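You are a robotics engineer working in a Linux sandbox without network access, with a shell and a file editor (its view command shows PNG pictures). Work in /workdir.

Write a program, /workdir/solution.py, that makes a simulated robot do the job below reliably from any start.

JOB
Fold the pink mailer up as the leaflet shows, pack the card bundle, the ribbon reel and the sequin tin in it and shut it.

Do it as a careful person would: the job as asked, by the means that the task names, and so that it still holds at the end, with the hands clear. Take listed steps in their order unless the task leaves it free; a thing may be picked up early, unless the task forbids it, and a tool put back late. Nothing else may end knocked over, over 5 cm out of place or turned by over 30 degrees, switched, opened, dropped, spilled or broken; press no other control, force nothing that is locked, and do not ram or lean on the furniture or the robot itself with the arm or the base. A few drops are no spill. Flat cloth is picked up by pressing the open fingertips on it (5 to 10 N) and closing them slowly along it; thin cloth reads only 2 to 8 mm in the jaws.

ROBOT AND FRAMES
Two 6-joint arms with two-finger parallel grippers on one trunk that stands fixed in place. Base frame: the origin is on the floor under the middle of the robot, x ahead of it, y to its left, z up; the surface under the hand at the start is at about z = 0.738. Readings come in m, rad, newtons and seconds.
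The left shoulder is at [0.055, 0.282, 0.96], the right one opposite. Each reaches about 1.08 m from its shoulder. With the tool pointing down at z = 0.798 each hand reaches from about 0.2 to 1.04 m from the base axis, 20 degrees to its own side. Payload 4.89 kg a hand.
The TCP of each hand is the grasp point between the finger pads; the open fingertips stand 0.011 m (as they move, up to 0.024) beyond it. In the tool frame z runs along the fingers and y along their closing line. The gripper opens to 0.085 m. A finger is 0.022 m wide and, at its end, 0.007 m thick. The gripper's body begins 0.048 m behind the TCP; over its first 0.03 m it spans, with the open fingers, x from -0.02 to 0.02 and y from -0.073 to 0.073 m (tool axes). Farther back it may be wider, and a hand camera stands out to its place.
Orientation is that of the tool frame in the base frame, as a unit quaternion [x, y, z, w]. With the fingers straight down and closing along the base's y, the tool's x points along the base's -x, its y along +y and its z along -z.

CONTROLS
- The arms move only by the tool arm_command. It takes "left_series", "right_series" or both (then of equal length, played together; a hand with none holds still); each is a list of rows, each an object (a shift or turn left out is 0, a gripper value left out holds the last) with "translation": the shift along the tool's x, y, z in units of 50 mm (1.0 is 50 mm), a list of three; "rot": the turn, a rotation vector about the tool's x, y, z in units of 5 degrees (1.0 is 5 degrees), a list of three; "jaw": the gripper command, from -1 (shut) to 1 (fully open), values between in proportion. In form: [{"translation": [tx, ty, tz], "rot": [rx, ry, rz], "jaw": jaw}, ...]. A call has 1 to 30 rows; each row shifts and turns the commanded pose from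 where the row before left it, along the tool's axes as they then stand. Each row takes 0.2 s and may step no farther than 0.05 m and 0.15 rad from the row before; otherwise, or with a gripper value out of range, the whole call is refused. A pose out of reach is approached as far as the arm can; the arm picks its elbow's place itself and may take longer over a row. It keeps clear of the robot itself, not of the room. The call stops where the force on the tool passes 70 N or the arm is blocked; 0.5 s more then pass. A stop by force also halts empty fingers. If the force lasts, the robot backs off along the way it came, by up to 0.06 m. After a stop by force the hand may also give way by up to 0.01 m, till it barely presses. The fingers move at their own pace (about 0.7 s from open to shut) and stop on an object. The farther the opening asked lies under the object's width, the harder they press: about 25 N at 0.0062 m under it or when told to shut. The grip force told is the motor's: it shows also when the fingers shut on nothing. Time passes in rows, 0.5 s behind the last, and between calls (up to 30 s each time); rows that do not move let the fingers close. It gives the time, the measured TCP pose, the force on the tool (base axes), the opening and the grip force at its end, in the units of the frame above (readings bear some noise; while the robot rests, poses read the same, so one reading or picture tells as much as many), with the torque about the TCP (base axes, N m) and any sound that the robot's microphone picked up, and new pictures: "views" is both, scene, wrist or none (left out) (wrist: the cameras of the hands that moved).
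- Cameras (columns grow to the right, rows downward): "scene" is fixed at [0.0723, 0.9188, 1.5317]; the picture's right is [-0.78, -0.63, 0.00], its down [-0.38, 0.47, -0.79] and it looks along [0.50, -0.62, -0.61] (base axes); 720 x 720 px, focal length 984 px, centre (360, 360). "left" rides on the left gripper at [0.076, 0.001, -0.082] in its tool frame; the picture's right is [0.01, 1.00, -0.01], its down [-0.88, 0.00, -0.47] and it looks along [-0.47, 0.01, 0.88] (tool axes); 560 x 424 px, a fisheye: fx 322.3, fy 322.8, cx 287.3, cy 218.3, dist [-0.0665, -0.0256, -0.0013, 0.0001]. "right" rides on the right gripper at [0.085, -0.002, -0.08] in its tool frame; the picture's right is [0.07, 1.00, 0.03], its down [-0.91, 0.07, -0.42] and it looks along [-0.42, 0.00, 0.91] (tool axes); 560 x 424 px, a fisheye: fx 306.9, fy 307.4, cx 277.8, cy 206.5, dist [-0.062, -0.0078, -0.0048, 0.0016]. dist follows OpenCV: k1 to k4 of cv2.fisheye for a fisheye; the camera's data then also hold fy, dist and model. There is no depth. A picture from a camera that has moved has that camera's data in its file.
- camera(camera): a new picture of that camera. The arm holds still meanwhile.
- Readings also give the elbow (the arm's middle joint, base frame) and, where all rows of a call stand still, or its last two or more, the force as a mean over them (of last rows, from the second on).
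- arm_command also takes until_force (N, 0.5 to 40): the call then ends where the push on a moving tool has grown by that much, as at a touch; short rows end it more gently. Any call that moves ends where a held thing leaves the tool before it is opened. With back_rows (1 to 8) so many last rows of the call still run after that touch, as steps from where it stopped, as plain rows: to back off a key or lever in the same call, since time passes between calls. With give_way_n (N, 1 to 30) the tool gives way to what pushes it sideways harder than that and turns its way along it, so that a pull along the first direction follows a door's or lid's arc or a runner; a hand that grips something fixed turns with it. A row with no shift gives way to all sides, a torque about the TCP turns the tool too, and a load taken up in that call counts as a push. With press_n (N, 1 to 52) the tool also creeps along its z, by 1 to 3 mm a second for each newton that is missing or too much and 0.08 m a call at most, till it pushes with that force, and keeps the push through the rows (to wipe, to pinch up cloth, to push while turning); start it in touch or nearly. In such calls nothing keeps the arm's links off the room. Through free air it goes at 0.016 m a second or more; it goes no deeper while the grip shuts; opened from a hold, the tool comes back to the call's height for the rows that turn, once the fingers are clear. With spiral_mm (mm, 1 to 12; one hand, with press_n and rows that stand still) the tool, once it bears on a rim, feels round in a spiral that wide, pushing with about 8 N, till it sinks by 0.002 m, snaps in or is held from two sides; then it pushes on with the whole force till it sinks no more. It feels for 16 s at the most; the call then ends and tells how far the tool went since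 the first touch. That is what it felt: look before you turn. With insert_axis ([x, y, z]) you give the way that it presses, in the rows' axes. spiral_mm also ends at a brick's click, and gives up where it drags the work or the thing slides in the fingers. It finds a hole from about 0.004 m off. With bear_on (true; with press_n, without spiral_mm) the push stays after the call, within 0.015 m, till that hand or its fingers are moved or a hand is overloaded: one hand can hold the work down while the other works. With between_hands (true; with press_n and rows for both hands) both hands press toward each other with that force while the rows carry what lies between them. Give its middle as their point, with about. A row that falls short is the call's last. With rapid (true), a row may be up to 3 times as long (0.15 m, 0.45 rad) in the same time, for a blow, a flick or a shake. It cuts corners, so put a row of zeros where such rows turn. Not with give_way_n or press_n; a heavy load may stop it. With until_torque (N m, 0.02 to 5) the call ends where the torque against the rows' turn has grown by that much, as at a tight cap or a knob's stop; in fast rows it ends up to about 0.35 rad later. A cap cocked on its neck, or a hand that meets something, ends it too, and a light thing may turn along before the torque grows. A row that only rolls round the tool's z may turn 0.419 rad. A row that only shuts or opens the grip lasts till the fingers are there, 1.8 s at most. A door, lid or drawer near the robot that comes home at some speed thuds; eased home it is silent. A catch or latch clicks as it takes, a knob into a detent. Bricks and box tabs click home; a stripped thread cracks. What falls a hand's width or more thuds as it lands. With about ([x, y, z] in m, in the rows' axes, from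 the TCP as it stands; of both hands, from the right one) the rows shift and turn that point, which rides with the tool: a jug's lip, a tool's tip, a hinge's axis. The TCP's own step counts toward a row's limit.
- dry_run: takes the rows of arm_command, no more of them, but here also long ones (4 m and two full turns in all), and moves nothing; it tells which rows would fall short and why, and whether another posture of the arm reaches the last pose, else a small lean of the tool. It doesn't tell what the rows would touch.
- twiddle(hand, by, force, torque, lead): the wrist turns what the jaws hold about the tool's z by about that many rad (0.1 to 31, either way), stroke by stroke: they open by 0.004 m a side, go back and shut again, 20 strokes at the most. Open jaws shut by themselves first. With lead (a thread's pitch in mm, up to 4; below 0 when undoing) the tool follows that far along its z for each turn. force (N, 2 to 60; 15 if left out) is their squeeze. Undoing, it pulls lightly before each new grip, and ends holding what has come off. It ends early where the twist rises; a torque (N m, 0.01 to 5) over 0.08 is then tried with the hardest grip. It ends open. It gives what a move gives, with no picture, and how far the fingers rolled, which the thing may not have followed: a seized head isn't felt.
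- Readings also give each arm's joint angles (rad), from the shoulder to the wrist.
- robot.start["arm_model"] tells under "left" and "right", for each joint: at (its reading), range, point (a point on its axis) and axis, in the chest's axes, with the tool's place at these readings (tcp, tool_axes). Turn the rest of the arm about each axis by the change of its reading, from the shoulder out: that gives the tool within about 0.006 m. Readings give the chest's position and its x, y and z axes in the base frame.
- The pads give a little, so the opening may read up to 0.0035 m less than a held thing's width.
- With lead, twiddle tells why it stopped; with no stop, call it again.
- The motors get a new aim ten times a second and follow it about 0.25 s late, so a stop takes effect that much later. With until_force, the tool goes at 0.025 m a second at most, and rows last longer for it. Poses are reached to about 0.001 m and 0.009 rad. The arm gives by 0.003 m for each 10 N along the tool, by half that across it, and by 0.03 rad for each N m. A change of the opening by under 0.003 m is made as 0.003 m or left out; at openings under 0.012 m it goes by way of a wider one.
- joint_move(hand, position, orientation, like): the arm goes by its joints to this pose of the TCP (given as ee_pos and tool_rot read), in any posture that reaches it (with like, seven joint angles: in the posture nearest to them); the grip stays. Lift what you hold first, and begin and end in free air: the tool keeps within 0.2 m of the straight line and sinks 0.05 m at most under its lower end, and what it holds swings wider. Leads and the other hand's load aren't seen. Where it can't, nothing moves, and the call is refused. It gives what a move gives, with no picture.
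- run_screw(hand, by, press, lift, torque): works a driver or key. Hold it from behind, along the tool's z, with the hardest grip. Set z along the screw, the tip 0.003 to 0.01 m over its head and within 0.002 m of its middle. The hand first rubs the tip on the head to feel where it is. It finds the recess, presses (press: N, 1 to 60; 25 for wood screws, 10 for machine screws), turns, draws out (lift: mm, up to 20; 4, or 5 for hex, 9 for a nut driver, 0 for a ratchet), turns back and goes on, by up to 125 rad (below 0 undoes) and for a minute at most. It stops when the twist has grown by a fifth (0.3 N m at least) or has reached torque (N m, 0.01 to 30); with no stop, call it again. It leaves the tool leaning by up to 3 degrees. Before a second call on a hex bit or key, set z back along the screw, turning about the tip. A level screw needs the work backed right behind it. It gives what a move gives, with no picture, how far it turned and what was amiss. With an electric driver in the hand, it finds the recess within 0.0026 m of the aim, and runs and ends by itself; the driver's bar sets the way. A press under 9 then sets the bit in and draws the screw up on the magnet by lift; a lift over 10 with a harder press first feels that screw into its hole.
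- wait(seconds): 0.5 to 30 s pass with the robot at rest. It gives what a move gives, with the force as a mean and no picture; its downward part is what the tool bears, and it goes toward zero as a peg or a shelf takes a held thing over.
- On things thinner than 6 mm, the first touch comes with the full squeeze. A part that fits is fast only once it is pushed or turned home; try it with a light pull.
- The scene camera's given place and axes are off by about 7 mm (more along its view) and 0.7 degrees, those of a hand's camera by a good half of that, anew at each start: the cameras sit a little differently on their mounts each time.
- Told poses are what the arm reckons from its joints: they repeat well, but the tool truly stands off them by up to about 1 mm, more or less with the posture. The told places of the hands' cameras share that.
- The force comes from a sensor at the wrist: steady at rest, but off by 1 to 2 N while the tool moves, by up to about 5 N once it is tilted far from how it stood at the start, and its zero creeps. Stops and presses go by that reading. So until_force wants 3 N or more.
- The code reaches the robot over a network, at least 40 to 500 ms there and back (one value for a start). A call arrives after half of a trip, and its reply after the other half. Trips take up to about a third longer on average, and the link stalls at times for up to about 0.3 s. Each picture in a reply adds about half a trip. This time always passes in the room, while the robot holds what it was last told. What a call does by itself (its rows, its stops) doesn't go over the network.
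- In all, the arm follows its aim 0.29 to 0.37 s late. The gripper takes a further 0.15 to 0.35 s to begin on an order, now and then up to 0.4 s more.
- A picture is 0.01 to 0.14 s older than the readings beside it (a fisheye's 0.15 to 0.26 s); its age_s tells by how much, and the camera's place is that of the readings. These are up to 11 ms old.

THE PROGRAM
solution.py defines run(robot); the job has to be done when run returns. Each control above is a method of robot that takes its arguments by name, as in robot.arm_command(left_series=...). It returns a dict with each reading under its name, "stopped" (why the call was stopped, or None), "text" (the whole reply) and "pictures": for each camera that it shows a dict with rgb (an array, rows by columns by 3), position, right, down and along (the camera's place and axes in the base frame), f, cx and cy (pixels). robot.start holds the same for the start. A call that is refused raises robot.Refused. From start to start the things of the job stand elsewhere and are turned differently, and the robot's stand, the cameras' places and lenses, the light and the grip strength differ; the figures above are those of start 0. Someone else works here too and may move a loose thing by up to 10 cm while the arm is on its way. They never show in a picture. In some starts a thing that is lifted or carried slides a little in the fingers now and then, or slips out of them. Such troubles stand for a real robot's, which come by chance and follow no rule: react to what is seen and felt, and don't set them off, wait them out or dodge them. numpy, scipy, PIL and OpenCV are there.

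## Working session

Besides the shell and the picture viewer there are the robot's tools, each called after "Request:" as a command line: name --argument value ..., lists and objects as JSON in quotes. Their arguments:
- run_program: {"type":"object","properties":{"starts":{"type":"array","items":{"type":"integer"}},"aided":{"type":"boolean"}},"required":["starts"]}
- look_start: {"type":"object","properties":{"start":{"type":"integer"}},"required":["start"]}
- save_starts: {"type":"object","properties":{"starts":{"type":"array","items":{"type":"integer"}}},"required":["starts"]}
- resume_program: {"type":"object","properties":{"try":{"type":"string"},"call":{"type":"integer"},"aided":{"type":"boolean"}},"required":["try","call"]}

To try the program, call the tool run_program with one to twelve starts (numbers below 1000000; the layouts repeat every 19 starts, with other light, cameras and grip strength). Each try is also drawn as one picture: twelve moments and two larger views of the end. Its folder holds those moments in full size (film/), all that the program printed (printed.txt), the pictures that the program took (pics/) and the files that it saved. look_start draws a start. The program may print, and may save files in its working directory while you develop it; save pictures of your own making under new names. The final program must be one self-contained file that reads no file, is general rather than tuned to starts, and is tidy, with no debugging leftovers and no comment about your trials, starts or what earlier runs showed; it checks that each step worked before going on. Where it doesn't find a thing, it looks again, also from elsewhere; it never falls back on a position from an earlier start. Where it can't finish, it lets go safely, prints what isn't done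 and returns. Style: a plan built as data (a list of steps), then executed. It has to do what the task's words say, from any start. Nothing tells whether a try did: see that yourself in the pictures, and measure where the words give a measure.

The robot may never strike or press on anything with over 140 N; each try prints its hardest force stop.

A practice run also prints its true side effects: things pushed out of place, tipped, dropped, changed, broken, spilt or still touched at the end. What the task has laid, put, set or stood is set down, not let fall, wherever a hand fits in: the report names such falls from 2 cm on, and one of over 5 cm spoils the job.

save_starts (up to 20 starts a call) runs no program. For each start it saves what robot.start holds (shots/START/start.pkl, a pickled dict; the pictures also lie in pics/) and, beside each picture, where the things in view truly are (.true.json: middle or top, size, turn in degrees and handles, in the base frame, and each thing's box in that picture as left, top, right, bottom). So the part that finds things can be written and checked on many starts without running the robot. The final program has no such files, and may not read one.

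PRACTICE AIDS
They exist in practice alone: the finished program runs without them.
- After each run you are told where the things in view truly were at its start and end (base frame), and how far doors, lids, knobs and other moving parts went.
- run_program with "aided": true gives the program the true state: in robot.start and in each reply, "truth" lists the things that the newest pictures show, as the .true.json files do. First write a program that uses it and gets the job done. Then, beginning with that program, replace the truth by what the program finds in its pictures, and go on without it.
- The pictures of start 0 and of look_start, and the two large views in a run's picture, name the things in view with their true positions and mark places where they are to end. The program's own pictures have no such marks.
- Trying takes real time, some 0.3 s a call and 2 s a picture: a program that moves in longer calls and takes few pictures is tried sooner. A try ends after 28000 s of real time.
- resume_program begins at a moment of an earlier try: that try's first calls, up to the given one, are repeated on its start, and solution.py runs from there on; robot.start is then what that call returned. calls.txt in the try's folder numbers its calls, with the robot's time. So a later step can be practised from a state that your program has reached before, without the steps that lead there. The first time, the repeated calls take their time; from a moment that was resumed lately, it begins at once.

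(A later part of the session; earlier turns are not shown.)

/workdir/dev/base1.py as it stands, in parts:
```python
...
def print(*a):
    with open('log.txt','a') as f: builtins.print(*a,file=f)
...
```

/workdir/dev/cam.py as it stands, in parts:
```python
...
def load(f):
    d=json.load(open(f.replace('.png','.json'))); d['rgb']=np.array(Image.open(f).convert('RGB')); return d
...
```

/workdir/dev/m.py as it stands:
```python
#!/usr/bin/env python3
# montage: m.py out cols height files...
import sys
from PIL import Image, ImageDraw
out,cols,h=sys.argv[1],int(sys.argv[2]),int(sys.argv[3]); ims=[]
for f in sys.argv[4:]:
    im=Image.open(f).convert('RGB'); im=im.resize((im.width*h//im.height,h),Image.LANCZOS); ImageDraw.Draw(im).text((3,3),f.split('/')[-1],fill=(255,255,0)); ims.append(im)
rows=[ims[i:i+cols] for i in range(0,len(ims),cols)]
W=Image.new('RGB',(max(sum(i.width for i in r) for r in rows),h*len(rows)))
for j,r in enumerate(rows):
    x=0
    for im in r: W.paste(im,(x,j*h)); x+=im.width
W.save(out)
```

Request:
run_program --starts '[0,1,2,3,4,5,6,7,8,9]' --aided true

```text
start 0: the program ran to its end; ended at 32 s after 10 calls; force stops 0; side effects: none; picture: runs/037_start0/film.png
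truly, at the start (base frame, m): pink mailer middle [0.604, 0.19, 0.739], turned -88.0 degrees; card bundle middle [0.778, -0.031, 0.751], turned 53.0 degrees; pink mailer inside top [0.609, 0.19, 0.741], turned -88.0 degrees; ribbon reel middle [0.815, -0.127, 0.751], turned 34.0 degrees; sequin tin middle [0.805, -0.198, 0.752], turned -122.0 degrees; pink mailer left front ear middle [0.506, 0.313, 0.739], turned to -0.0 degrees (shut 90.0, open 0.0); pink mailer left outer wall middle [0.599, 0.323, 0.739], turned to 0.0 degrees (shut 90.0, open 0.0); pink mailer front wall middle [0.509, 0.186, 0.739], turned to 0.0 degrees (shut 90.0, open 0.0); pink mailer left wall top middle [0.598, 0.358, 0.739], turned to 0.0 degrees (shut 90.0, open 0.0); pink mailer left inner wall middle [0.597, 0.392, 0.739], turned to 0.0 degrees (shut 90.0, open 0.0); pink mailer left back ear middle [0.694, 0.32, 0.739], turned to 0.0 degrees (shut 90.0, open 0.0); pink mailer back wall middle [0.7, 0.193, 0.739], turned to -0.0 degrees (shut 90.0, open 0.0); pink mailer right front ear middle [0.514, 0.06, 0.739], turned to -0.0 degrees (shut 90.0, open 0.0); pink mailer right outer wall middle [0.609, 0.056, 0.739], turned to 0.0 degrees (shut 90.0, open 0.0); mug middle [0.685, -0.416, 0.789], turned -142.0 degrees; pink mailer left lid wing middle [0.789, 0.31, 0.739], turned to 0.0 degrees (shut 90.0, open 0.0)
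truly, at the end (base frame, m): pink mailer middle [0.604, 0.19, 0.739], turned -88.0 degrees; card bundle middle [0.778, -0.031, 0.751], turned 53.0 degrees; pink mailer inside top [0.609, 0.19, 0.741], turned -88.0 degrees; ribbon reel middle [0.815, -0.127, 0.751], turned 34.0 degrees; sequin tin middle [0.805, -0.198, 0.752], turned -122.0 degrees; pink mailer back wall middle [0.7, 0.193, 0.739], turned to -0.0 degrees (shut 90.0, open 0.0); pink mailer right back ear middle [0.702, 0.066, 0.739], turned to 0.0 degrees (shut 90.0, open 0.0); pink mailer right outer wall middle [0.609, 0.056, 0.739], turned to 0.0 degrees (shut 90.0, open 0.0); pink mailer front wall middle [0.509, 0.186, 0.739], turned to 0.0 degrees (shut 90.0, open 0.0); pink mailer lid middle [0.793, 0.196, 0.739], turned to -0.0 degrees (shut 90.0, open 0.0); pink mailer right wall top middle [0.61, 0.022, 0.739], turned to 0.0 degrees (shut 90.0, open 0.0); pink mailer left back ear middle [0.694, 0.32, 0.739], turned to 0.0 degrees (shut 90.0, open 0.0); pink mailer left outer wall middle [0.599, 0.323, 0.739], turned to 0.0 degrees (shut 90.0, open 0.0); pink mailer right front ear middle [0.514, 0.06, 0.739], turned to -0.0 degrees (shut 90.0, open 0.0); pink mailer right lid wing middle [0.797, 0.083, 0.739], turned to 0.0 degrees (shut 90.0, open 0.0); pink mailer right inner wall middle [0.611, -0.012, 0.739], turned to 0.0 degrees (shut 90.0, open 0.0)
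truly, parts that move: pink mailer left front ear turns from 90 (shut) to 0 (open) degrees: -0 at the start, -0 to -0 on the way, -0 at the end; pink mailer left outer wall turns from 90 (shut) to 0 (open) degrees: 0 at the start, 0 to 0 on the way, 0 at the end; pink mailer front wall turns from 90 (shut) to 0 (open) degrees: 0 at the start, 0 to 0 on the way, 0 at the end; pink mailer left wall top turns from 90 (shut) to 0 (open) degrees: 0 at the start, 0 to 0 on the way, 0 at the end; pink mailer left inner wall turns from 90 (shut) to 0 (open) degrees: 0 at the start, 0 to 0 on the way, 0 at the end; pink mailer left back ear turns from 90 (shut) to 0 (open) degrees: 0 at the start, 0 to 0 on the way, 0 at the end; pink mailer back wall turns from 90 (shut) to 0 (open) degrees: -0 at the start, -0 to -0 on the way, -0 at the end; pink mailer right front ear turns from 90 (shut) to 0 (open) degrees: -0 at the start, -0 to -0 on the way, -0 at the end

start 1: the program ran to its end; ended at 33 s after 10 calls; force stops 0; side effects: none; picture: runs/037_start1/film.png
truly, at the start (base frame, m): pink mailer middle [0.638, 0.174, 0.732], turned -88.0 degrees; card bundle middle [0.943, -0.098, 0.745], turned 109.0 degrees; pink mailer inside top [0.642, 0.175, 0.734], turned -88.0 degrees; ribbon reel middle [0.853, -0.16, 0.745], turned -77.0 degrees; sequin tin middle [0.769, -0.195, 0.746], turned -14.0 degrees; pink mailer left outer wall middle [0.633, 0.299, 0.732], turned to 0.0 degrees (shut 90.0, open 0.0); pink mailer left front ear middle [0.54, 0.289, 0.732], turned to -0.0 degrees (shut 90.0, open 0.0); mug middle [0.82, -0.369, 0.777], turned 90.0 degrees; pink mailer left wall top middle [0.631, 0.334, 0.732], turned to 0.0 degrees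 (shut 90.0, open 0.0); pink mailer front wall middle [0.544, 0.171, 0.732], turned to 0.0 degrees (shut 90.0, open 0.0); pink mailer left inner wall middle [0.63, 0.368, 0.732], turned to 0.0 degrees (shut 90.0, open 0.0); pink mailer left back ear middle [0.726, 0.296, 0.732], turned to 0.0 degrees (shut 90.0, open 0.0); pink mailer back wall middle [0.732, 0.178, 0.732], turned to -0.0 degrees (shut 90.0, open 0.0); pink mailer right front ear middle [0.549, 0.053, 0.732], turned to -0.0 degrees (shut 90.0, open 0.0); pink mailer right outer wall middle [0.643, 0.05, 0.732], turned to 0.0 degrees (shut 90.0, open 0.0); pink mailer left lid wing middle [0.821, 0.287, 0.732], turned to 0.0 degrees (shut 90.0, open 0.0)
truly, at the end (base frame, m): pink mailer middle [0.638, 0.174, 0.732], turned -88.0 degrees; card bundle middle [0.943, -0.098, 0.745], turned 109.0 degrees; pink mailer inside top [0.642, 0.175, 0.734], turned -88.0 degrees; ribbon reel middle [0.853, -0.16, 0.745], turned -77.0 degrees; sequin tin middle [0.769, -0.195, 0.746], turned -14.0 degrees; pink mailer back wall middle [0.732, 0.178, 0.732], turned to -0.0 degrees (shut 90.0, open 0.0); pink mailer right back ear middle [0.735, 0.06, 0.732], turned to 0.0 degrees (shut 90.0, open 0.0); pink mailer right outer wall middle [0.643, 0.05, 0.732], turned to 0.0 degrees (shut 90.0, open 0.0); pink mailer front wall middle [0.544, 0.171, 0.732], turned to 0.0 degrees (shut 90.0, open 0.0); pink mailer right wall top middle [0.644, 0.015, 0.732], turned to 0.0 degrees (shut 90.0, open 0.0); pink mailer lid middle [0.825, 0.182, 0.732], turned to -0.0 degrees (shut 90.0, open 0.0); pink mailer left back ear middle [0.726, 0.296, 0.732], turned to 0.0 degrees (shut 90.0, open 0.0); pink mailer left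 outer wall middle [0.633, 0.299, 0.732], turned to 0.0 degrees (shut 90.0, open 0.0); pink mailer right front ear middle [0.549, 0.053, 0.732], turned to -0.0 degrees (shut 90.0, open 0.0); pink mailer right lid wing middle [0.829, 0.077, 0.732], turned to 0.0 degrees (shut 90.0, open 0.0); pink mailer right inner wall middle [0.645, -0.019, 0.732], turned to 0.0 degrees (shut 90.0, open 0.0)
truly, parts that move: pink mailer left outer wall turns from 90 (shut) to 0 (open) degrees: 0 at the start, 0 to 0 on the way, 0 at the end; pink mailer left front ear turns from 90 (shut) to 0 (open) degrees: -0 at the start, -0 to -0 on the way, -0 at the end; pink mailer left wall top turns from 90 (shut) to 0 (open) degrees: 0 at the start, 0 to 0 on the way, 0 at the end; pink mailer front wall turns from 90 (shut) to 0 (open) degrees: 0 at the start, 0 to 0 on the way, 0 at the end; pink mailer left inner wall turns from 90 (shut) to 0 (open) degrees: 0 at the start, 0 to 0 on the way, 0 at the end; pink mailer left back ear turns from 90 (shut) to 0 (open) degrees: 0 at the start, 0 to 0 on the way, 0 at the end; pink mailer back wall turns from 90 (shut) to 0 (open) degrees: -0 at the start, -0 to -0 on the way, -0 at the end; pink mailer right front ear turns from 90 (shut) to 0 (open) degrees: -0 at the start, -0 to -0 on the way, -0 at the end

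start 2: the program ran to its end; ended at 36 s after 10 calls; force stops 0; side effects: none; picture: runs/037_start2/film.png
truly, at the start (base frame, m): pink mailer middle [0.71, 0.214, 0.732], turned -90.0 degrees; card bundle middle [0.891, -0.161, 0.745], turned 95.0 degrees; pink mailer inside top [0.714, 0.214, 0.734], turned -90.0 degrees; ribbon reel middle [0.813, -0.196, 0.745], turned -13.0 degrees; sequin tin middle [0.71, -0.234, 0.745], turned 104.0 degrees; pink mailer front wall middle [0.611, 0.214, 0.732], turned to 0.0 degrees (shut 90.0, open 0.0); pink mailer left front ear middle [0.612, 0.335, 0.732], turned to -0.0 degrees (shut 90.0, open 0.0); pink mailer left outer wall middle [0.71, 0.348, 0.732], turned to 0.0 degrees (shut 90.0, open 0.0); pink mailer left wall top middle [0.71, 0.389, 0.732], turned to 0.0 degrees (shut 90.0, open 0.0); gift board middle [0.805, -0.212, 0.734], turned -67.0 degrees; pink mailer right front ear middle [0.613, 0.093, 0.732], turned to -0.0 degrees (shut 90.0, open 0.0); pink mailer back wall middle [0.809, 0.214, 0.732], turned to -0.0 degrees (shut 90.0, open 0.0); pink mailer right outer wall middle [0.71, 0.08, 0.732], turned to 0.0 degrees (shut 90.0, open 0.0); pink mailer left back ear middle [0.808, 0.335, 0.732], turned to 0.0 degrees (shut 90.0, open 0.0); pink mailer left inner wall middle [0.71, 0.429, 0.732], turned to 0.0 degrees (shut 90.0, open 0.0); pink mailer right wall top middle [0.71, 0.039, 0.732], turned to 0.0 degrees (shut 90.0, open 0.0)
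truly, at the end (base frame, m): pink mailer middle [0.71, 0.214, 0.732], turned -90.0 degrees; card bundle middle [0.891, -0.161, 0.745], turned 95.0 degrees; pink mailer inside top [0.714, 0.214, 0.734], turned -90.0 degrees; ribbon reel middle [0.813, -0.196, 0.745], turned -13.0 degrees; sequin tin middle [0.71, -0.234, 0.745], turned 104.0 degrees; pink mailer right outer wall middle [0.71, 0.08, 0.732], turned to 0.0 degrees (shut 90.0, open 0.0); pink mailer back wall middle [0.809, 0.214, 0.732], turned to -0.0 degrees (shut 90.0, open 0.0); pink mailer right back ear middle [0.808, 0.094, 0.732], turned to 0.0 degrees (shut 90.0, open 0.0); pink mailer front wall middle [0.611, 0.214, 0.732], turned to 0.0 degrees (shut 90.0, open 0.0); pink mailer right wall top middle [0.71, 0.039, 0.732], turned to 0.0 degrees (shut 90.0, open 0.0); pink mailer right front ear middle [0.613, 0.093, 0.732], turned to -0.0 degrees (shut 90.0, open 0.0); pink mailer right inner wall middle [0.711, -0.001, 0.732], turned to 0.0 degrees (shut 90.0, open 0.0); pink mailer left outer wall middle [0.71, 0.348, 0.732], turned to 0.0 degrees (shut 90.0, open 0.0); pink mailer lid middle [0.907, 0.214, 0.732], turned to 0.0 degrees (shut 90.0, open 0.0); pink mailer left back ear middle [0.808, 0.335, 0.732], turned to 0.0 degrees (shut 90.0, open 0.0); pink mailer right lid wing middle [0.907, 0.101, 0.732], turned to 0.0 degrees (shut 90.0, open 0.0)
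truly, parts that move: pink mailer front wall turns from 90 (shut) to 0 (open) degrees: 0 at the start, 0 to 0 on the way, 0 at the end; pink mailer left front ear turns from 90 (shut) to 0 (open) degrees: -0 at the start, -0 to -0 on the way, -0 at the end; pink mailer left outer wall turns from 90 (shut) to 0 (open) degrees: 0 at the start, 0 to 0 on the way, 0 at the end; pink mailer left wall top turns from 90 (shut) to 0 (open) degrees: 0 at the start, 0 to 0 on the way, 0 at the end; pink mailer right front ear turns from 90 (shut) to 0 (open) degrees: -0 at the start, -0 to -0 on the way, -0 at the end; pink mailer back wall turns from 90 (shut) to 0 (open) degrees: -0 at the start, -0 to -0 on the way, -0 at the end; pink mailer right outer wall turns from 90 (shut) to 0 (open) degrees: 0 at the start, 0 to 0 on the way, 0 at the end; pink mailer left back ear turns from 90 (shut) to 0 (open) degrees: 0 at the start, 0 to 0 on the way, 0 at the end

start 3: the program ran to its end; ended at 32 s after 10 calls; force stops 0; side effects: none; picture: runs/037_start3/film.png
truly, at the start (base frame, m): pink mailer middle [0.538, 0.064, 0.736], turned -61.0 degrees; card bundle middle [0.646, -0.23, 0.748], turned -26.0 degrees; pink mailer inside top [0.542, 0.067, 0.737], turned -61.0 degrees; ribbon reel middle [0.536, -0.227, 0.75], turned 12.0 degrees; sequin tin middle [0.477, -0.177, 0.749], turned -37.0 degrees; pink mailer back wall middle [0.621, 0.111, 0.736], turned to -0.0 degrees (shut 90.0, open 0.0); pink mailer left back ear middle [0.562, 0.212, 0.736], turned to 0.0 degrees (shut 90.0, open 0.0); pink mailer lid middle [0.702, 0.157, 0.736], turned to 0.0 degrees (shut 90.0, open 0.0); pink mailer left lid wing middle [0.651, 0.249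, 0.736], turned to 0.0 degrees (shut 90.0, open 0.0); succulent middle [0.744, -0.431, 0.789], turned -11.0 degrees; pink mailer left outer wall middle [0.477, 0.173, 0.736], turned to 0.0 degrees (shut 90.0, open 0.0); pink mailer right back ear middle [0.677, 0.009, 0.736], turned to 0.0 degrees (shut 90.0, open 0.0); pink mailer left wall top middle [0.459, 0.204, 0.736], turned to 0.0 degrees (shut 90.0, open 0.0); pink mailer right lid wing middle [0.754, 0.066, 0.736], turned to 0.0 degrees (shut 90.0, open 0.0); pink mailer tuck flap middle [0.781, 0.202, 0.736], turned to -0.0 degrees (shut 90.0, open 0.0); pink mailer left inner wall middle [0.442, 0.235, 0.736], turned to 0.0 degrees (shut 90.0, open 0.0)
truly, at the end (base frame, m): pink mailer middle [0.538, 0.064, 0.736], turned -61.0 degrees; card bundle middle [0.646, -0.23, 0.748], turned -26.0 degrees; pink mailer inside top [0.542, 0.067, 0.737], turned -61.0 degrees; ribbon reel middle [0.536, -0.227, 0.75], turned 12.0 degrees; sequin tin middle [0.477, -0.177, 0.749], turned -37.0 degrees; pink mailer back wall middle [0.621, 0.111, 0.736], turned to -0.0 degrees (shut 90.0, open 0.0); pink mailer lid middle [0.702, 0.157, 0.736], turned to 0.0 degrees (shut 90.0, open 0.0); pink mailer left back ear middle [0.562, 0.212, 0.736], turned to 0.0 degrees (shut 90.0, open 0.0); pink mailer right back ear middle [0.677, 0.009, 0.736], turned to 0.0 degrees (shut 90.0, open 0.0); pink mailer left lid wing middle [0.651, 0.249, 0.736], turned to 0.0 degrees (shut 90.0, open 0.0); pink mailer right lid wing middle [0.754, 0.066, 0.736], turned to 0.0 degrees (shut 90.0, open 0.0); pink mailer left outer wall middle [0.477, 0.173, 0.736], turned to 0.0 degrees (shut 90.0, open 0.0); pink mailer right outer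 wall middle [0.6, -0.044, 0.736], turned to 0.0 degrees (shut 90.0, open 0.0); pink mailer left wall top middle [0.459, 0.204, 0.736], turned to 0.0 degrees (shut 90.0, open 0.0); pink mailer front wall middle [0.456, 0.018, 0.736], turned to 0.0 degrees (shut 90.0, open 0.0); pink mailer tuck flap middle [0.781, 0.202, 0.736], turned to -0.0 degrees (shut 90.0, open 0.0)
truly, parts that move: pink mailer back wall turns from 90 (shut) to 0 (open) degrees: -0 at the start, -0 to -0 on the way, -0 at the end; pink mailer left back ear turns from 90 (shut) to 0 (open) degrees: 0 at the start, 0 to 0 on the way, 0 at the end; pink mailer lid turns from 90 (shut) to 0 (open) degrees: 0 at the start, 0 to 0 on the way, 0 at the end; pink mailer left lid wing turns from 90 (shut) to 0 (open) degrees: 0 at the start, 0 to 0 on the way, 0 at the end; pink mailer left outer wall turns from 90 (shut) to 0 (open) degrees: 0 at the start, 0 to 0 on the way, 0 at the end; pink mailer right back ear turns from 90 (shut) to 0 (open) degrees: 0 at the start, 0 to 0 on the way, 0 at the end; pink mailer left wall top turns from 90 (shut) to 0 (open) degrees: 0 at the start, 0 to 0 on the way, 0 at the end; pink mailer right lid wing turns from 90 (shut) to 0 (open) degrees: 0 at the start, 0 to 0 on the way, 0 at the end

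start 4: the program ran to its end; ended at 3 s after 1 calls; force stops 0; side effects: none; picture: runs/037_start4/film.png
truly, at the start (base frame, m): pink mailer middle [0.427, 0.22, 0.737], turned -91.0 degrees; card bundle middle [0.549, -0.02, 0.749], turned -155.0 degrees; pink mailer inside top [0.431, 0.22, 0.739], turned -91.0 degrees; ribbon reel middle [0.465, -0.154, 0.75], turned 173.0 degrees; sequin tin middle [0.479, -0.085, 0.75], turned 118.0 degrees; succulent middle [0.661, -0.274, 0.79], turned -88.0 degrees; pink mailer left lid wing middle [0.609, 0.322, 0.737], turned to 0.0 degrees (shut 90.0, open 0.0); pink mailer left back ear middle [0.518, 0.334, 0.737], turned to 0.0 degrees (shut 90.0, open 0.0); pink mailer lid middle [0.608, 0.219, 0.737], turned to -0.0 degrees (shut 90.0, open 0.0); pink mailer back wall middle [0.518, 0.22, 0.737], turned to -0.0 degrees (shut 90.0, open 0.0); pink mailer tuck flap middle [0.695, 0.218, 0.737], turned to -0.0 degrees (shut 90.0, open 0.0); leaflet middle [0.872, 0.336, 0.868], turned -78.0 degrees; gift board middle [0.506, -0.085, 0.738], turned -34.0 degrees; pink mailer left outer wall middle [0.428, 0.343, 0.737], turned to -0.0 degrees (shut 90.0, open 0.0); pink mailer left wall top middle [0.428, 0.378, 0.737], turned to 0.0 degrees (shut 90.0, open 0.0); pink mailer left inner wall middle [0.428, 0.413, 0.737], turned to 0.0 degrees (shut 90.0, open 0.0)
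truly, at the end (base frame, m): pink mailer middle [0.427, 0.22, 0.737], turned -91.0 degrees; card bundle middle [0.549, -0.02, 0.749], turned -155.0 degrees; pink mailer inside top [0.431, 0.22, 0.739], turned -91.0 degrees; ribbon reel middle [0.465, -0.154, 0.75], turned 173.0 degrees; sequin tin middle [0.479, -0.085, 0.75], turned 118.0 degrees; pink mailer left lid wing middle [0.609, 0.322, 0.737], turned to 0.0 degrees (shut 90.0, open 0.0); pink mailer left back ear middle [0.518, 0.334, 0.737], turned to 0.0 degrees (shut 90.0, open 0.0); pink mailer lid middle [0.608, 0.219, 0.737], turned to -0.0 degrees (shut 90.0, open 0.0); pink mailer back wall middle [0.518, 0.22, 0.737], turned to -0.0 degrees (shut 90.0, open 0.0); pink mailer tuck flap middle [0.695, 0.218, 0.737], turned to -0.0 degrees (shut 90.0, open 0.0); leaflet middle [0.872, 0.336, 0.868], turned -78.0 degrees; pink mailer left outer wall middle [0.428, 0.343, 0.737], turned to -0.0 degrees (shut 90.0, open 0.0); pink mailer left wall top middle [0.428, 0.378, 0.737], turned to 0.0 degrees (shut 90.0, open 0.0); pink mailer left inner wall middle [0.428, 0.413, 0.737], turned to 0.0 degrees (shut 90.0, open 0.0); pink mailer right lid wing middle [0.607, 0.116, 0.737], turned to 0.0 degrees (shut 90.0, open 0.0); succulent middle [0.661, -0.274, 0.79], turned -88.0 degrees
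truly, parts that move: pink mailer left lid wing turns from 90 (shut) to 0 (open) degrees: 0 at the start, 0 to 0 on the way, 0 at the end; pink mailer left back ear turns from 90 (shut) to 0 (open) degrees: 0 at the start, 0 to 0 on the way, 0 at the end; pink mailer lid turns from 90 (shut) to 0 (open) degrees: -0 at the start, -0 to -0 on the way, -0 at the end; pink mailer back wall turns from 90 (shut) to 0 (open) degrees: -0 at the start, -0 to -0 on the way, -0 at the end; pink mailer tuck flap turns from 90 (shut) to 0 (open) degrees: -0 at the start, -0 to -0 on the way, -0 at the end; pink mailer left outer wall turns from 90 (shut) to 0 (open) degrees: -0 at the start, -0 to -0 on the way, -0 at the end; pink mailer left wall top turns from 90 (shut) to 0 (open) degrees: 0 at the start, 0 to 0 on the way, 0 at the end; pink mailer left inner wall turns from 90 (shut) to 0 (open) degrees: 0 at the start, 0 to 0 on the way, 0 at the end

start 5: the program ran to its end; ended at 32 s after 10 calls; force stops 0; side effects: none; picture: runs/037_start5/film.png
truly, at the start (base frame, m): pink mailer middle [0.68, 0.247, 0.749], turned -62.0 degrees; card bundle middle [0.692, -0.067, 0.762], turned -132.0 degrees; pink mailer inside top [0.684, 0.249, 0.75], turned -62.0 degrees; ribbon reel middle [0.711, -0.169, 0.761], turned -129.0 degrees; sequin tin middle [0.747, -0.246, 0.762], turned 8.0 degrees; pink mailer front wall middle [0.594, 0.201, 0.749], turned to 0.0 degrees (shut 90.0, open 0.0); gift board middle [0.715, -0.138, 0.75], turned 12.0 degrees; pink mailer left front ear middle [0.537, 0.311, 0.749], turned to -0.0 degrees (shut 90.0, open 0.0); pink mailer right front ear middle [0.653, 0.092, 0.749], turned to -0.0 degrees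 (shut 90.0, open 0.0); pink mailer left outer wall middle [0.616, 0.368, 0.749], turned to -0.0 degrees (shut 90.0, open 0.0); spray bottle middle [0.979, -0.277, 0.882], turned 144.0 degrees; pink mailer left wall top middle [0.597, 0.403, 0.749], turned to 0.0 degrees (shut 90.0, open 0.0); pink mailer right outer wall middle [0.744, 0.126, 0.749], turned to -0.0 degrees (shut 90.0, open 0.0); pink mailer left inner wall middle [0.578, 0.438, 0.749], turned to 0.0 degrees (shut 90.0, open 0.0); pink mailer back wall middle [0.766, 0.292, 0.749], turned to -0.0 degrees (shut 90.0, open 0.0); pink mailer right wall top middle [0.763, 0.09, 0.749], turned to 0.0 degrees (shut 90.0, open 0.0)
truly, at the end (base frame, m): pink mailer middle [0.68, 0.247, 0.749], turned -62.0 degrees; card bundle middle [0.692, -0.067, 0.762], turned -132.0 degrees; pink mailer inside top [0.684, 0.249, 0.75], turned -62.0 degrees; ribbon reel middle [0.711, -0.169, 0.761], turned -129.0 degrees; sequin tin middle [0.747, -0.246, 0.762], turned 8.0 degrees; pink mailer front wall middle [0.594, 0.201, 0.749], turned to 0.0 degrees (shut 90.0, open 0.0); pink mailer right outer wall middle [0.744, 0.126, 0.749], turned to -0.0 degrees (shut 90.0, open 0.0); pink mailer right front ear middle [0.653, 0.092, 0.749], turned to -0.0 degrees (shut 90.0, open 0.0); pink mailer back wall middle [0.766, 0.292, 0.749], turned to -0.0 degrees (shut 90.0, open 0.0); pink mailer right wall top middle [0.763, 0.09, 0.749], turned to 0.0 degrees (shut 90.0, open 0.0); pink mailer right back ear middle [0.823, 0.182, 0.749], turned to 0.0 degrees (shut 90.0, open 0.0); pink mailer left front ear middle [0.537, 0.311, 0.749], turned to -0.0 degrees (shut 90.0, open 0.0); pink mailer left outer wall middle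 [0.616, 0.368, 0.749], turned to -0.0 degrees (shut 90.0, open 0.0); pink mailer right inner wall middle [0.782, 0.055, 0.749], turned to 0.0 degrees (shut 90.0, open 0.0); pink mailer left back ear middle [0.707, 0.401, 0.749], turned to 0.0 degrees (shut 90.0, open 0.0); pink mailer left wall top middle [0.597, 0.403, 0.749], turned to 0.0 degrees (shut 90.0, open 0.0)
truly, parts that move: pink mailer front wall turns from 90 (shut) to 0 (open) degrees: 0 at the start, 0 to 0 on the way, 0 at the end; pink mailer left front ear turns from 90 (shut) to 0 (open) degrees: -0 at the start, -0 to -0 on the way, -0 at the end; pink mailer right front ear turns from 90 (shut) to 0 (open) degrees: -0 at the start, -0 to -0 on the way, -0 at the end; pink mailer left outer wall turns from 90 (shut) to 0 (open) degrees: -0 at the start, -0 to -0 on the way, -0 at the end; pink mailer left wall top turns from 90 (shut) to 0 (open) degrees: 0 at the start, 0 to 0 on the way, 0 at the end; pink mailer right outer wall turns from 90 (shut) to 0 (open) degrees: -0 at the start, -0 to -0 on the way, -0 at the end; pink mailer left inner wall turns from 90 (shut) to 0 (open) degrees: 0 at the start, 0 to 0 on the way, 0 at the end; pink mailer back wall turns from 90 (shut) to 0 (open) degrees: -0 at the start, -0 to -0 on the way, -0 at the end

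start 6: the program ran to its end; ended at 3 s after 1 calls; force stops 0; side effects: none; picture: runs/037_start6/film.png
truly, at the start (base frame, m): pink mailer middle [0.759, 0.197, 0.736], turned -49.0 degrees; card bundle middle [0.807, -0.258, 0.75], turned 98.0 degrees; pink mailer inside top [0.762, 0.2, 0.737], turned -49.0 degrees; ribbon reel middle [0.798, -0.156, 0.749], turned 10.0 degrees; sequin tin middle [0.792, -0.072, 0.749], turned 93.0 degrees; pink mailer left wall top middle [0.643, 0.332, 0.736], turned to 0.0 degrees (shut 90.0, open 0.0); pink mailer left inner wall middle [0.617, 0.362, 0.736], turned to 0.0 degrees (shut 90.0, open 0.0); pink mailer left outer wall middle [0.67, 0.301, 0.736], turned to 0.0 degrees (shut 90.0, open 0.0); pink mailer left front ear middle [0.604, 0.227, 0.736], turned to -0.0 degrees (shut 90.0, open 0.0); pink mailer left back ear middle [0.753, 0.355, 0.736], turned to 0.0 degrees (shut 90.0, open 0.0); pink mailer front wall middle [0.684, 0.132, 0.736], turned to 0.0 degrees (shut 90.0, open 0.0); pink mailer back wall middle [0.835, 0.263, 0.736], turned to -0.0 degrees (shut 90.0, open 0.0); pink mailer left lid wing middle [0.833, 0.415, 0.736], turned to 0.0 degrees (shut 90.0, open 0.0); gift board middle [0.806, -0.187, 0.738], turned -169.0 degrees; pink mailer lid middle [0.909, 0.327, 0.736], turned to -0.0 degrees (shut 90.0, open 0.0); pink mailer right front ear middle [0.765, 0.04, 0.736], turned to -0.0 degrees (shut 90.0, open 0.0)
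truly, at the end (base frame, m): pink mailer middle [0.759, 0.197, 0.736], turned -49.0 degrees; card bundle middle [0.807, -0.258, 0.75], turned 98.0 degrees; pink mailer inside top [0.762, 0.2, 0.737], turned -49.0 degrees; ribbon reel middle [0.798, -0.156, 0.749], turned 10.0 degrees; sequin tin middle [0.792, -0.072, 0.749], turned 93.0 degrees; pink mailer left wall top middle [0.643, 0.332, 0.736], turned to 0.0 degrees (shut 90.0, open 0.0); pink mailer left inner wall middle [0.617, 0.362, 0.736], turned to 0.0 degrees (shut 90.0, open 0.0); pink mailer left outer wall middle [0.67, 0.301, 0.736], turned to 0.0 degrees (shut 90.0, open 0.0); pink mailer left front ear middle [0.604, 0.227, 0.736], turned to -0.0 degrees (shut 90.0, open 0.0); pink mailer left back ear middle [0.753, 0.355, 0.736], turned to 0.0 degrees (shut 90.0, open 0.0); pink mailer front wall middle [0.684, 0.132, 0.736], turned to 0.0 degrees (shut 90.0, open 0.0); pink mailer back wall middle [0.835, 0.263, 0.736], turned to -0.0 degrees (shut 90.0, open 0.0); pink mailer left lid wing middle [0.833, 0.415, 0.736], turned to 0.0 degrees (shut 90.0, open 0.0); pink mailer lid middle [0.909, 0.327, 0.736], turned to -0.0 degrees (shut 90.0, open 0.0); pink mailer right front ear middle [0.765, 0.04, 0.736], turned to -0.0 degrees (shut 90.0, open 0.0); pink mailer right outer wall middle [0.848, 0.094, 0.736], turned to 0.0 degrees (shut 90.0, open 0.0)
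truly, parts that move: pink mailer left wall top turns from 90 (shut) to 0 (open) degrees: 0 at the start, 0 to 0 on the way, 0 at the end; pink mailer left inner wall turns from 90 (shut) to 0 (open) degrees: 0 at the start, 0 to 0 on the way, 0 at the end; pink mailer left outer wall turns from 90 (shut) to 0 (open) degrees: 0 at the start, 0 to 0 on the way, 0 at the end; pink mailer left front ear turns from 90 (shut) to 0 (open) degrees: -0 at the start, -0 to -0 on the way, -0 at the end; pink mailer left back ear turns from 90 (shut) to 0 (open) degrees: 0 at the start, 0 to 0 on the way, 0 at the end; pink mailer front wall turns from 90 (shut) to 0 (open) degrees: 0 at the start, 0 to 0 on the way, 0 at the end; pink mailer back wall turns from 90 (shut) to 0 (open) degrees: -0 at the start, -0 to -0 on the way, -0 at the end; pink mailer left lid wing turns from 90 (shut) to 0 (open) degrees: 0 at the start, 0 to 0 on the way, 0 at the end

start 7: the program ran to its end; ended at 33 s after 10 calls; force stops 0; side effects: none; picture: runs/037_start7/film.png
truly, at the start (base frame, m): pink mailer middle [0.572, 0.375, 0.747], turned -79.0 degrees; card bundle middle [0.802, 0.029, 0.759], turned 18.0 degrees; pink mailer inside top [0.576, 0.375, 0.748], turned -79.0 degrees; ribbon reel middle [0.878, 0.078, 0.76], turned 160.0 degrees; sequin tin middle [0.944, 0.097, 0.759], turned 147.0 degrees; pink mailer left back ear middle [0.641, 0.519, 0.747], turned to 0.0 degrees (shut 90.0, open 0.0); pink mailer left wall top middle [0.539, 0.548, 0.747], turned to 0.0 degrees (shut 90.0, open 0.0); pink mailer left outer wall middle [0.546, 0.511, 0.747], turned to 0.0 degrees (shut 90.0, open 0.0); pink mailer left inner wall middle [0.532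, 0.584, 0.747], turned to 0.0 degrees (shut 90.0, open 0.0); pink mailer left lid wing middle [0.737, 0.527, 0.747], turned to 0.0 degrees (shut 90.0, open 0.0); pink mailer left front ear middle [0.455, 0.484, 0.747], turned to -0.0 degrees (shut 90.0, open 0.0); pink mailer back wall middle [0.666, 0.392, 0.747], turned to -0.0 degrees (shut 90.0, open 0.0); pink mailer lid middle [0.759, 0.41, 0.747], turned to -0.0 degrees (shut 90.0, open 0.0); pink mailer front wall middle [0.478, 0.357, 0.747], turned to 0.0 degrees (shut 90.0, open 0.0); pink mailer right inner wall middle [0.612, 0.165, 0.747], turned to 0.0 degrees (shut 90.0, open 0.0); pink mailer tuck flap middle [0.848, 0.427, 0.747], turned to -0.0 degrees (shut 90.0, open 0.0)
truly, at the end (base frame, m): pink mailer middle [0.572, 0.375, 0.747], turned -79.0 degrees; card bundle middle [0.802, 0.029, 0.759], turned 18.0 degrees; pink mailer inside top [0.576, 0.375, 0.748], turned -79.0 degrees; ribbon reel middle [0.878, 0.078, 0.76], turned 160.0 degrees; sequin tin middle [0.944, 0.097, 0.759], turned 147.0 degrees; pink mailer right outer wall middle [0.598, 0.238, 0.747], turned to 0.0 degrees (shut 90.0, open 0.0); pink mailer right wall top middle [0.605, 0.201, 0.747], turned to 0.0 degrees (shut 90.0, open 0.0); pink mailer right front ear middle [0.503, 0.23, 0.747], turned to -0.0 degrees (shut 90.0, open 0.0); pink mailer front wall middle [0.478, 0.357, 0.747], turned to 0.0 degrees (shut 90.0, open 0.0); pink mailer right back ear middle [0.689, 0.265, 0.747], turned to 0.0 degrees (shut 90.0, open 0.0); pink mailer back wall middle [0.666, 0.392, 0.747], turned to -0.0 degrees (shut 90.0, open 0.0); pink mailer right inner wall middle [0.612, 0.165, 0.747], turned to 0.0 degrees (shut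 90.0, open 0.0); pink mailer left inner wall middle [0.532, 0.584, 0.747], turned to 0.0 degrees (shut 90.0, open 0.0); pink mailer right lid wing middle [0.781, 0.293, 0.747], turned to 0.0 degrees (shut 90.0, open 0.0); pink mailer left front ear middle [0.455, 0.484, 0.747], turned to -0.0 degrees (shut 90.0, open 0.0); pink mailer lid middle [0.759, 0.41, 0.747], turned to -0.0 degrees (shut 90.0, open 0.0)
truly, parts that move: pink mailer left back ear turns from 90 (shut) to 0 (open) degrees: 0 at the start, 0 to 0 on the way, 0 at the end; pink mailer left wall top turns from 90 (shut) to 0 (open) degrees: 0 at the start, 0 to 0 on the way, 0 at the end; pink mailer left outer wall turns from 90 (shut) to 0 (open) degrees: 0 at the start, 0 to 0 on the way, 0 at the end; pink mailer left inner wall turns from 90 (shut) to 0 (open) degrees: 0 at the start, 0 to 0 on the way, 0 at the end; pink mailer left lid wing turns from 90 (shut) to 0 (open) degrees: 0 at the start, 0 to 0 on the way, 0 at the end; pink mailer left front ear turns from 90 (shut) to 0 (open) degrees: -0 at the start, -0 to -0 on the way, -0 at the end; pink mailer back wall turns from 90 (shut) to 0 (open) degrees: -0 at the start, -0 to -0 on the way, -0 at the end; pink mailer lid turns from 90 (shut) to 0 (open) degrees: -0 at the start, -0 to -0 on the way, -0 at the end

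start 8: the program ran to its end; ended at 29 s after 10 calls; force stops 0; side effects: none; picture: runs/037_start8/film.png
truly, at the start (base frame, m): pink mailer middle [0.469, 0.07, 0.74], turned -79.0 degrees; card bundle middle [0.516, -0.324, 0.753], turned -117.0 degrees; pink mailer inside top [0.473, 0.07, 0.742], turned -79.0 degrees; ribbon reel middle [0.424, -0.329, 0.754], turned 4.0 degrees; sequin tin middle [0.338, -0.295, 0.754], turned -88.0 degrees; succulent middle [0.654, -0.473, 0.787], turned 73.0 degrees; gift board middle [0.449, -0.323, 0.742], turned -95.0 degrees; mug middle [0.806, -0.366, 0.788], turned -77.0 degrees; pink mailer lid middle [0.653, 0.104, 0.74], turned to -0.0 degrees (shut 90.0, open 0.0); pink mailer left lid wing middle [0.632, 0.216, 0.74], turned to 0.0 degrees (shut 90.0, open 0.0); pink mailer back wall middle [0.562, 0.087, 0.74], turned to -0.0 degrees (shut 90.0, open 0.0); pink mailer left back ear middle [0.538, 0.205, 0.74], turned to 0.0 degrees (shut 90.0, open 0.0); pink mailer tuck flap middle [0.74, 0.121, 0.74], turned to -0.0 degrees (shut 90.0, open 0.0); pink mailer right lid wing middle [0.674, -0.007, 0.74], turned to 0.0 degrees (shut 90.0, open 0.0); pink mailer right back ear middle [0.583, -0.031, 0.74], turned to 0.0 degrees (shut 90.0, open 0.0); pink mailer left outer wall middle [0.444, 0.201, 0.74], turned to -0.0 degrees (shut 90.0, open 0.0)
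truly, at the end (base frame, m): pink mailer middle [0.469, 0.07, 0.74], turned -79.0 degrees; card bundle middle [0.516, -0.324, 0.753], turned -117.0 degrees; pink mailer inside top [0.473, 0.07, 0.742], turned -79.0 degrees; ribbon reel middle [0.424, -0.329, 0.754], turned 4.0 degrees; sequin tin middle [0.338, -0.295, 0.754], turned -88.0 degrees; pink mailer back wall middle [0.562, 0.087, 0.74], turned to -0.0 degrees (shut 90.0, open 0.0); pink mailer lid middle [0.653, 0.104, 0.74], turned to -0.0 degrees (shut 90.0, open 0.0); pink mailer left back ear middle [0.538, 0.205, 0.74], turned to 0.0 degrees (shut 90.0, open 0.0); pink mailer right back ear middle [0.583, -0.031, 0.74], turned to 0.0 degrees (shut 90.0, open 0.0); pink mailer left lid wing middle [0.632, 0.216, 0.74], turned to 0.0 degrees (shut 90.0, open 0.0); pink mailer left outer wall middle [0.444, 0.201, 0.74], turned to -0.0 degrees (shut 90.0, open 0.0); pink mailer right lid wing middle [0.674, -0.007, 0.74], turned to 0.0 degrees (shut 90.0, open 0.0); pink mailer right outer wall middle [0.494, -0.062, 0.74], turned to -0.0 degrees (shut 90.0, open 0.0); pink mailer front wall middle [0.377, 0.052, 0.74], turned to 0.0 degrees (shut 90.0, open 0.0); pink mailer left wall top middle [0.437, 0.24, 0.74], turned to 0.0 degrees (shut 90.0, open 0.0); pink mailer tuck flap middle [0.74, 0.121, 0.74], turned to -0.0 degrees (shut 90.0, open 0.0)
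truly, parts that move: pink mailer lid turns from 90 (shut) to 0 (open) degrees: -0 at the start, -0 to -0 on the way, -0 at the end; pink mailer left lid wing turns from 90 (shut) to 0 (open) degrees: 0 at the start, 0 to 0 on the way, 0 at the end; pink mailer back wall turns from 90 (shut) to 0 (open) degrees: -0 at the start, -0 to -0 on the way, -0 at the end; pink mailer left back ear turns from 90 (shut) to 0 (open) degrees: 0 at the start, 0 to 0 on the way, 0 at the end; pink mailer tuck flap turns from 90 (shut) to 0 (open) degrees: -0 at the start, -0 to -0 on the way, -0 at the end; pink mailer right lid wing turns from 90 (shut) to 0 (open) degrees: 0 at the start, 0 to 0 on the way, 0 at the end; pink mailer right back ear turns from 90 (shut) to 0 (open) degrees: 0 at the start, 0 to 0 on the way, 0 at the end; pink mailer left outer wall turns from 90 (shut) to 0 (open) degrees: -0 at the start, -0 to -0 on the way, -0 at the end

start 9: the program ran to its end; ended at 32 s after 10 calls; force stops 0; side effects: none; picture: runs/037_start9/film.png
truly, at the start (base frame, m): pink mailer middle [0.516, 0.183, 0.75], turned -123.0 degrees; card bundle middle [0.715, -0.134, 0.764], turned -173.0 degrees; pink mailer inside top [0.52, 0.181, 0.752], turned -123.0 degrees; ribbon reel middle [0.633, -0.157, 0.763], turned -31.0 degrees; sequin tin middle [0.554, -0.205, 0.762], turned 148.0 degrees; spray bottle middle [0.6, -0.451, 0.883], turned -71.0 degrees; pink mailer left outer wall middle [0.592, 0.299, 0.75], turned to -0.0 degrees (shut 90.0, open 0.0); pink mailer left wall top middle [0.614, 0.331, 0.75], turned to 0.0 degrees (shut 90.0, open 0.0); pink mailer left front ear middle [0.509, 0.339, 0.75], turned to -0.0 degrees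 (shut 90.0, open 0.0); pink mailer left back ear middle [0.662, 0.238, 0.75], turned to 0.0 degrees (shut 90.0, open 0.0); pink mailer left inner wall middle [0.634, 0.363, 0.75], turned to 0.0 degrees (shut 90.0, open 0.0); mug middle [0.752, -0.367, 0.794], turned 167.0 degrees; pink mailer front wall middle [0.439, 0.234, 0.75], turned to 0.0 degrees (shut 90.0, open 0.0); pink mailer back wall middle [0.594, 0.132, 0.75], turned to -0.0 degrees (shut 90.0, open 0.0); gift board middle [0.654, -0.173, 0.752], turned -69.0 degrees; pink mailer left lid wing middle [0.736, 0.18, 0.75], turned to 0.0 degrees (shut 90.0, open 0.0)
truly, at the end (base frame, m): pink mailer middle [0.516, 0.183, 0.75], turned -123.0 degrees; card bundle middle [0.715, -0.134, 0.764], turned -173.0 degrees; pink mailer inside top [0.52, 0.181, 0.752], turned -123.0 degrees; ribbon reel middle [0.633, -0.157, 0.763], turned -31.0 degrees; sequin tin middle [0.554, -0.205, 0.762], turned 148.0 degrees; pink mailer back wall middle [0.594, 0.132, 0.75], turned to -0.0 degrees (shut 90.0, open 0.0); pink mailer lid middle [0.671, 0.081, 0.75], turned to -0.0 degrees (shut 90.0, open 0.0); pink mailer left back ear middle [0.662, 0.238, 0.75], turned to 0.0 degrees (shut 90.0, open 0.0); pink mailer right back ear middle [0.524, 0.027, 0.75], turned to 0.0 degrees (shut 90.0, open 0.0); pink mailer left outer wall middle [0.592, 0.299, 0.75], turned to -0.0 degrees (shut 90.0, open 0.0); pink mailer left lid wing middle [0.736, 0.18, 0.75], turned to 0.0 degrees (shut 90.0, open 0.0); pink mailer right outer wall middle [0.44, 0.067, 0.75], turned to -0.0 degrees (shut 90.0, open 0.0); pink mailer front wall middle [0.439, 0.234, 0.75], turned to 0.0 degrees (shut 90.0, open 0.0); pink mailer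 right lid wing middle [0.606, -0.017, 0.75], turned to 0.0 degrees (shut 90.0, open 0.0); pink mailer left wall top middle [0.614, 0.331, 0.75], turned to 0.0 degrees (shut 90.0, open 0.0); pink mailer right wall top middle [0.419, 0.035, 0.75], turned to -0.0 degrees (shut 90.0, open 0.0)
truly, parts that move: pink mailer left outer wall turns from 90 (shut) to 0 (open) degrees: -0 at the start, -0 to -0 on the way, -0 at the end; pink mailer left wall top turns from 90 (shut) to 0 (open) degrees: 0 at the start, 0 to 0 on the way, 0 at the end; pink mailer left front ear turns from 90 (shut) to 0 (open) degrees: -0 at the start, -0 to -0 on the way, -0 at the end; pink mailer left back ear turns from 90 (shut) to 0 (open) degrees: 0 at the start, 0 to 0 on the way, 0 at the end; pink mailer left inner wall turns from 90 (shut) to 0 (open) degrees: 0 at the start, 0 to 0 on the way, 0 at the end; pink mailer front wall turns from 90 (shut) to 0 (open) degrees: 0 at the start, 0 to 0 on the way, 0 at the end; pink mailer back wall turns from 90 (shut) to 0 (open) degrees: -0 at the start, -0 to -0 on the way, -0 at the end; pink mailer left lid wing turns from 90 (shut) to 0 (open) degrees: 0 at the start, 0 to 0 on the way, 0 at the end
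```

```bash
cd /workdir; ls runs | tail -11; dev/l; ls $(ls -d runs/* | tail -1)/pics
```

```text
036_start0
037_start0
037_start1
037_start2
037_start3
037_start4
037_start5
037_start6
037_start7
037_start8
037_start9
/workdir/runs/037_start9
== true_mailer () t=0 real=0 call=0 
== xp () t=0 real=0 call=0 |box(0,0,1) y0 t0
1 xp:4 r o85.1; 
2 xp:7 l o85.1; 
3 xp:7 l o85.1; 
4 xp:7 l o85.1; 
5 xp:7 l o85.1; 
6 xp:4 l o85.1; 
7 xp:7 r e(1,0,-2) o85.1; 
8 xp:7 r o85.1; 
9 xp:7 r o85.1; 
10 xp:7 r o85.1; 
== end t=32 real=27 call=10 |box(0,0,1) y0 t0
000_left.json
000_left.png
000_right.json
000_right.png
000_scene.json
000_scene.png
002_left.json
002_left.png
003_left.json
003_left.png
005_left.json
005_left.png
006_left.json
006_left.png
006_scene.json
006_scene.png
008_right.json
008_right.png
010_right.json
010_right.png
011_right.json
011_right.png
013_right.json
013_right.png
013_scene.json
013_scene.png
```

```bash
cd /workdir; cat runs/037_start4/log.txt runs/037_start6/log.txt; python3 -c "
import pickle
for s in range(19):
    d=pickle.load(open(f'shots/{s}/start.pkl','rb')); print(s,d['left_ee_pos'],d['right_ee_pos'])"
```

```text
== true_mailer () t=0 real=0 call=0 
== xp () t=0 real=0 call=0 |box(0,0,1) y0 t0
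1 xp:4 r e(62,97,-16) o85.3;  the right forearm leant on something, up to 72 N stops so far: 1 stopped in row 10 (right hand): the arm was blocked; the commanded pose is now the measured one
FAILED Failed('stopped in row 10 (right hand): the arm was blocked; the commanded pose is now the measured one')
== end t=3 real=2 call=1 |box(0,0,1) y0 t0
== true_mailer () t=0 real=0 call=0 
== xp () t=0 real=0 call=0 |box(0,0,1) y0 t0
1 xp:4 r e(43,23,-4) o85.1;  the right forearm leant on something, up to 67 N hardest press of base, trunk or arm so far: 61 N stops so far: 1 stopped in row 8 (right hand): the arm was blocked; the commanded pose is now the measured one
FAILED Failed('stopped in row 8 (right hand): the arm was blocked; the commanded pose is now the measured one')
== end t=3 real=2 call=1 |box(0,0,1) y0 t0
0 [0.55, 0.268, 1.0389] [0.5053, -0.2425, 1.0568]
1 [0.5929, 0.2619, 1.0428] [0.6955, -0.3195, 1.0561]
2 [0.6401, 0.2506, 1.0317] [0.5766, -0.2659, 0.9775]
3 [0.6053, 0.1468, 0.9791] [0.6677, -0.3443, 1.0202]
4 [0.6074, 0.326, 0.9934] [0.6873, -0.172, 0.9773]
5 [0.5234, 0.2007, 1.0674] [0.6586, -0.2983, 1.0349]
6 [0.6158, 0.3334, 0.9765] [0.6158, -0.2181, 1.0132]
7 [0.5948, 0.5418, 1.0824] [0.5538, -0.0875, 1.0737]
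8 [0.6214, 0.1455, 1.068] [0.5773, -0.4061, 1.012]
9 [0.5743, 0.2826, 1.0538] [0.6354, -0.2992, 1.0841]
10 [0.629, 0.1922, 1.0584] [0.6936, -0.3673, 1.0191]
11 [0.5486, 0.1139, 1.0293] [0.5564, -0.3149, 1.0396]
12 [0.5891, 0.2374, 1.0098] [0.5344, -0.1705, 0.9813]
13 [0.6325, 0.2475, 0.9822] [0.6317, -0.3, 1.0686]
14 [0.5561, 0.4377, 1.0107] [0.5557, -0.0723, 1.0898]
15 [0.5412, 0.1464, 1.0574] [0.6367, -0.3477, 0.9991]
16 [0.5477, 0.3041, 1.0774] [0.5828, -0.1425, 1.0674]
17 [0.5197, 0.21, 1.0727] [0.6716, -0.2286, 1.0524]
18 [0.5559, 0.0708, 1.0543] [0.6009, -0.3789, 1.0115]
```

```bash
cd /workdir && dev/m.py /tmp/a.png 7 240 $(for s in 0 1 2 3 4 5 6 7 8 9 10 11 12 13 14 15 16 17 18; do echo shots/$s/pics/000_scene.png; done) $(ls runs/037_start4/film/* | tail -1) $(ls runs/037_start6/film/* | tail -1); cp /tmp/a.png /tmp/b.png; dev/m.py /tmp/a.png 4 300 shots/{4,6,5,7}/pics/000_right.png
```

```text
(no output)
```

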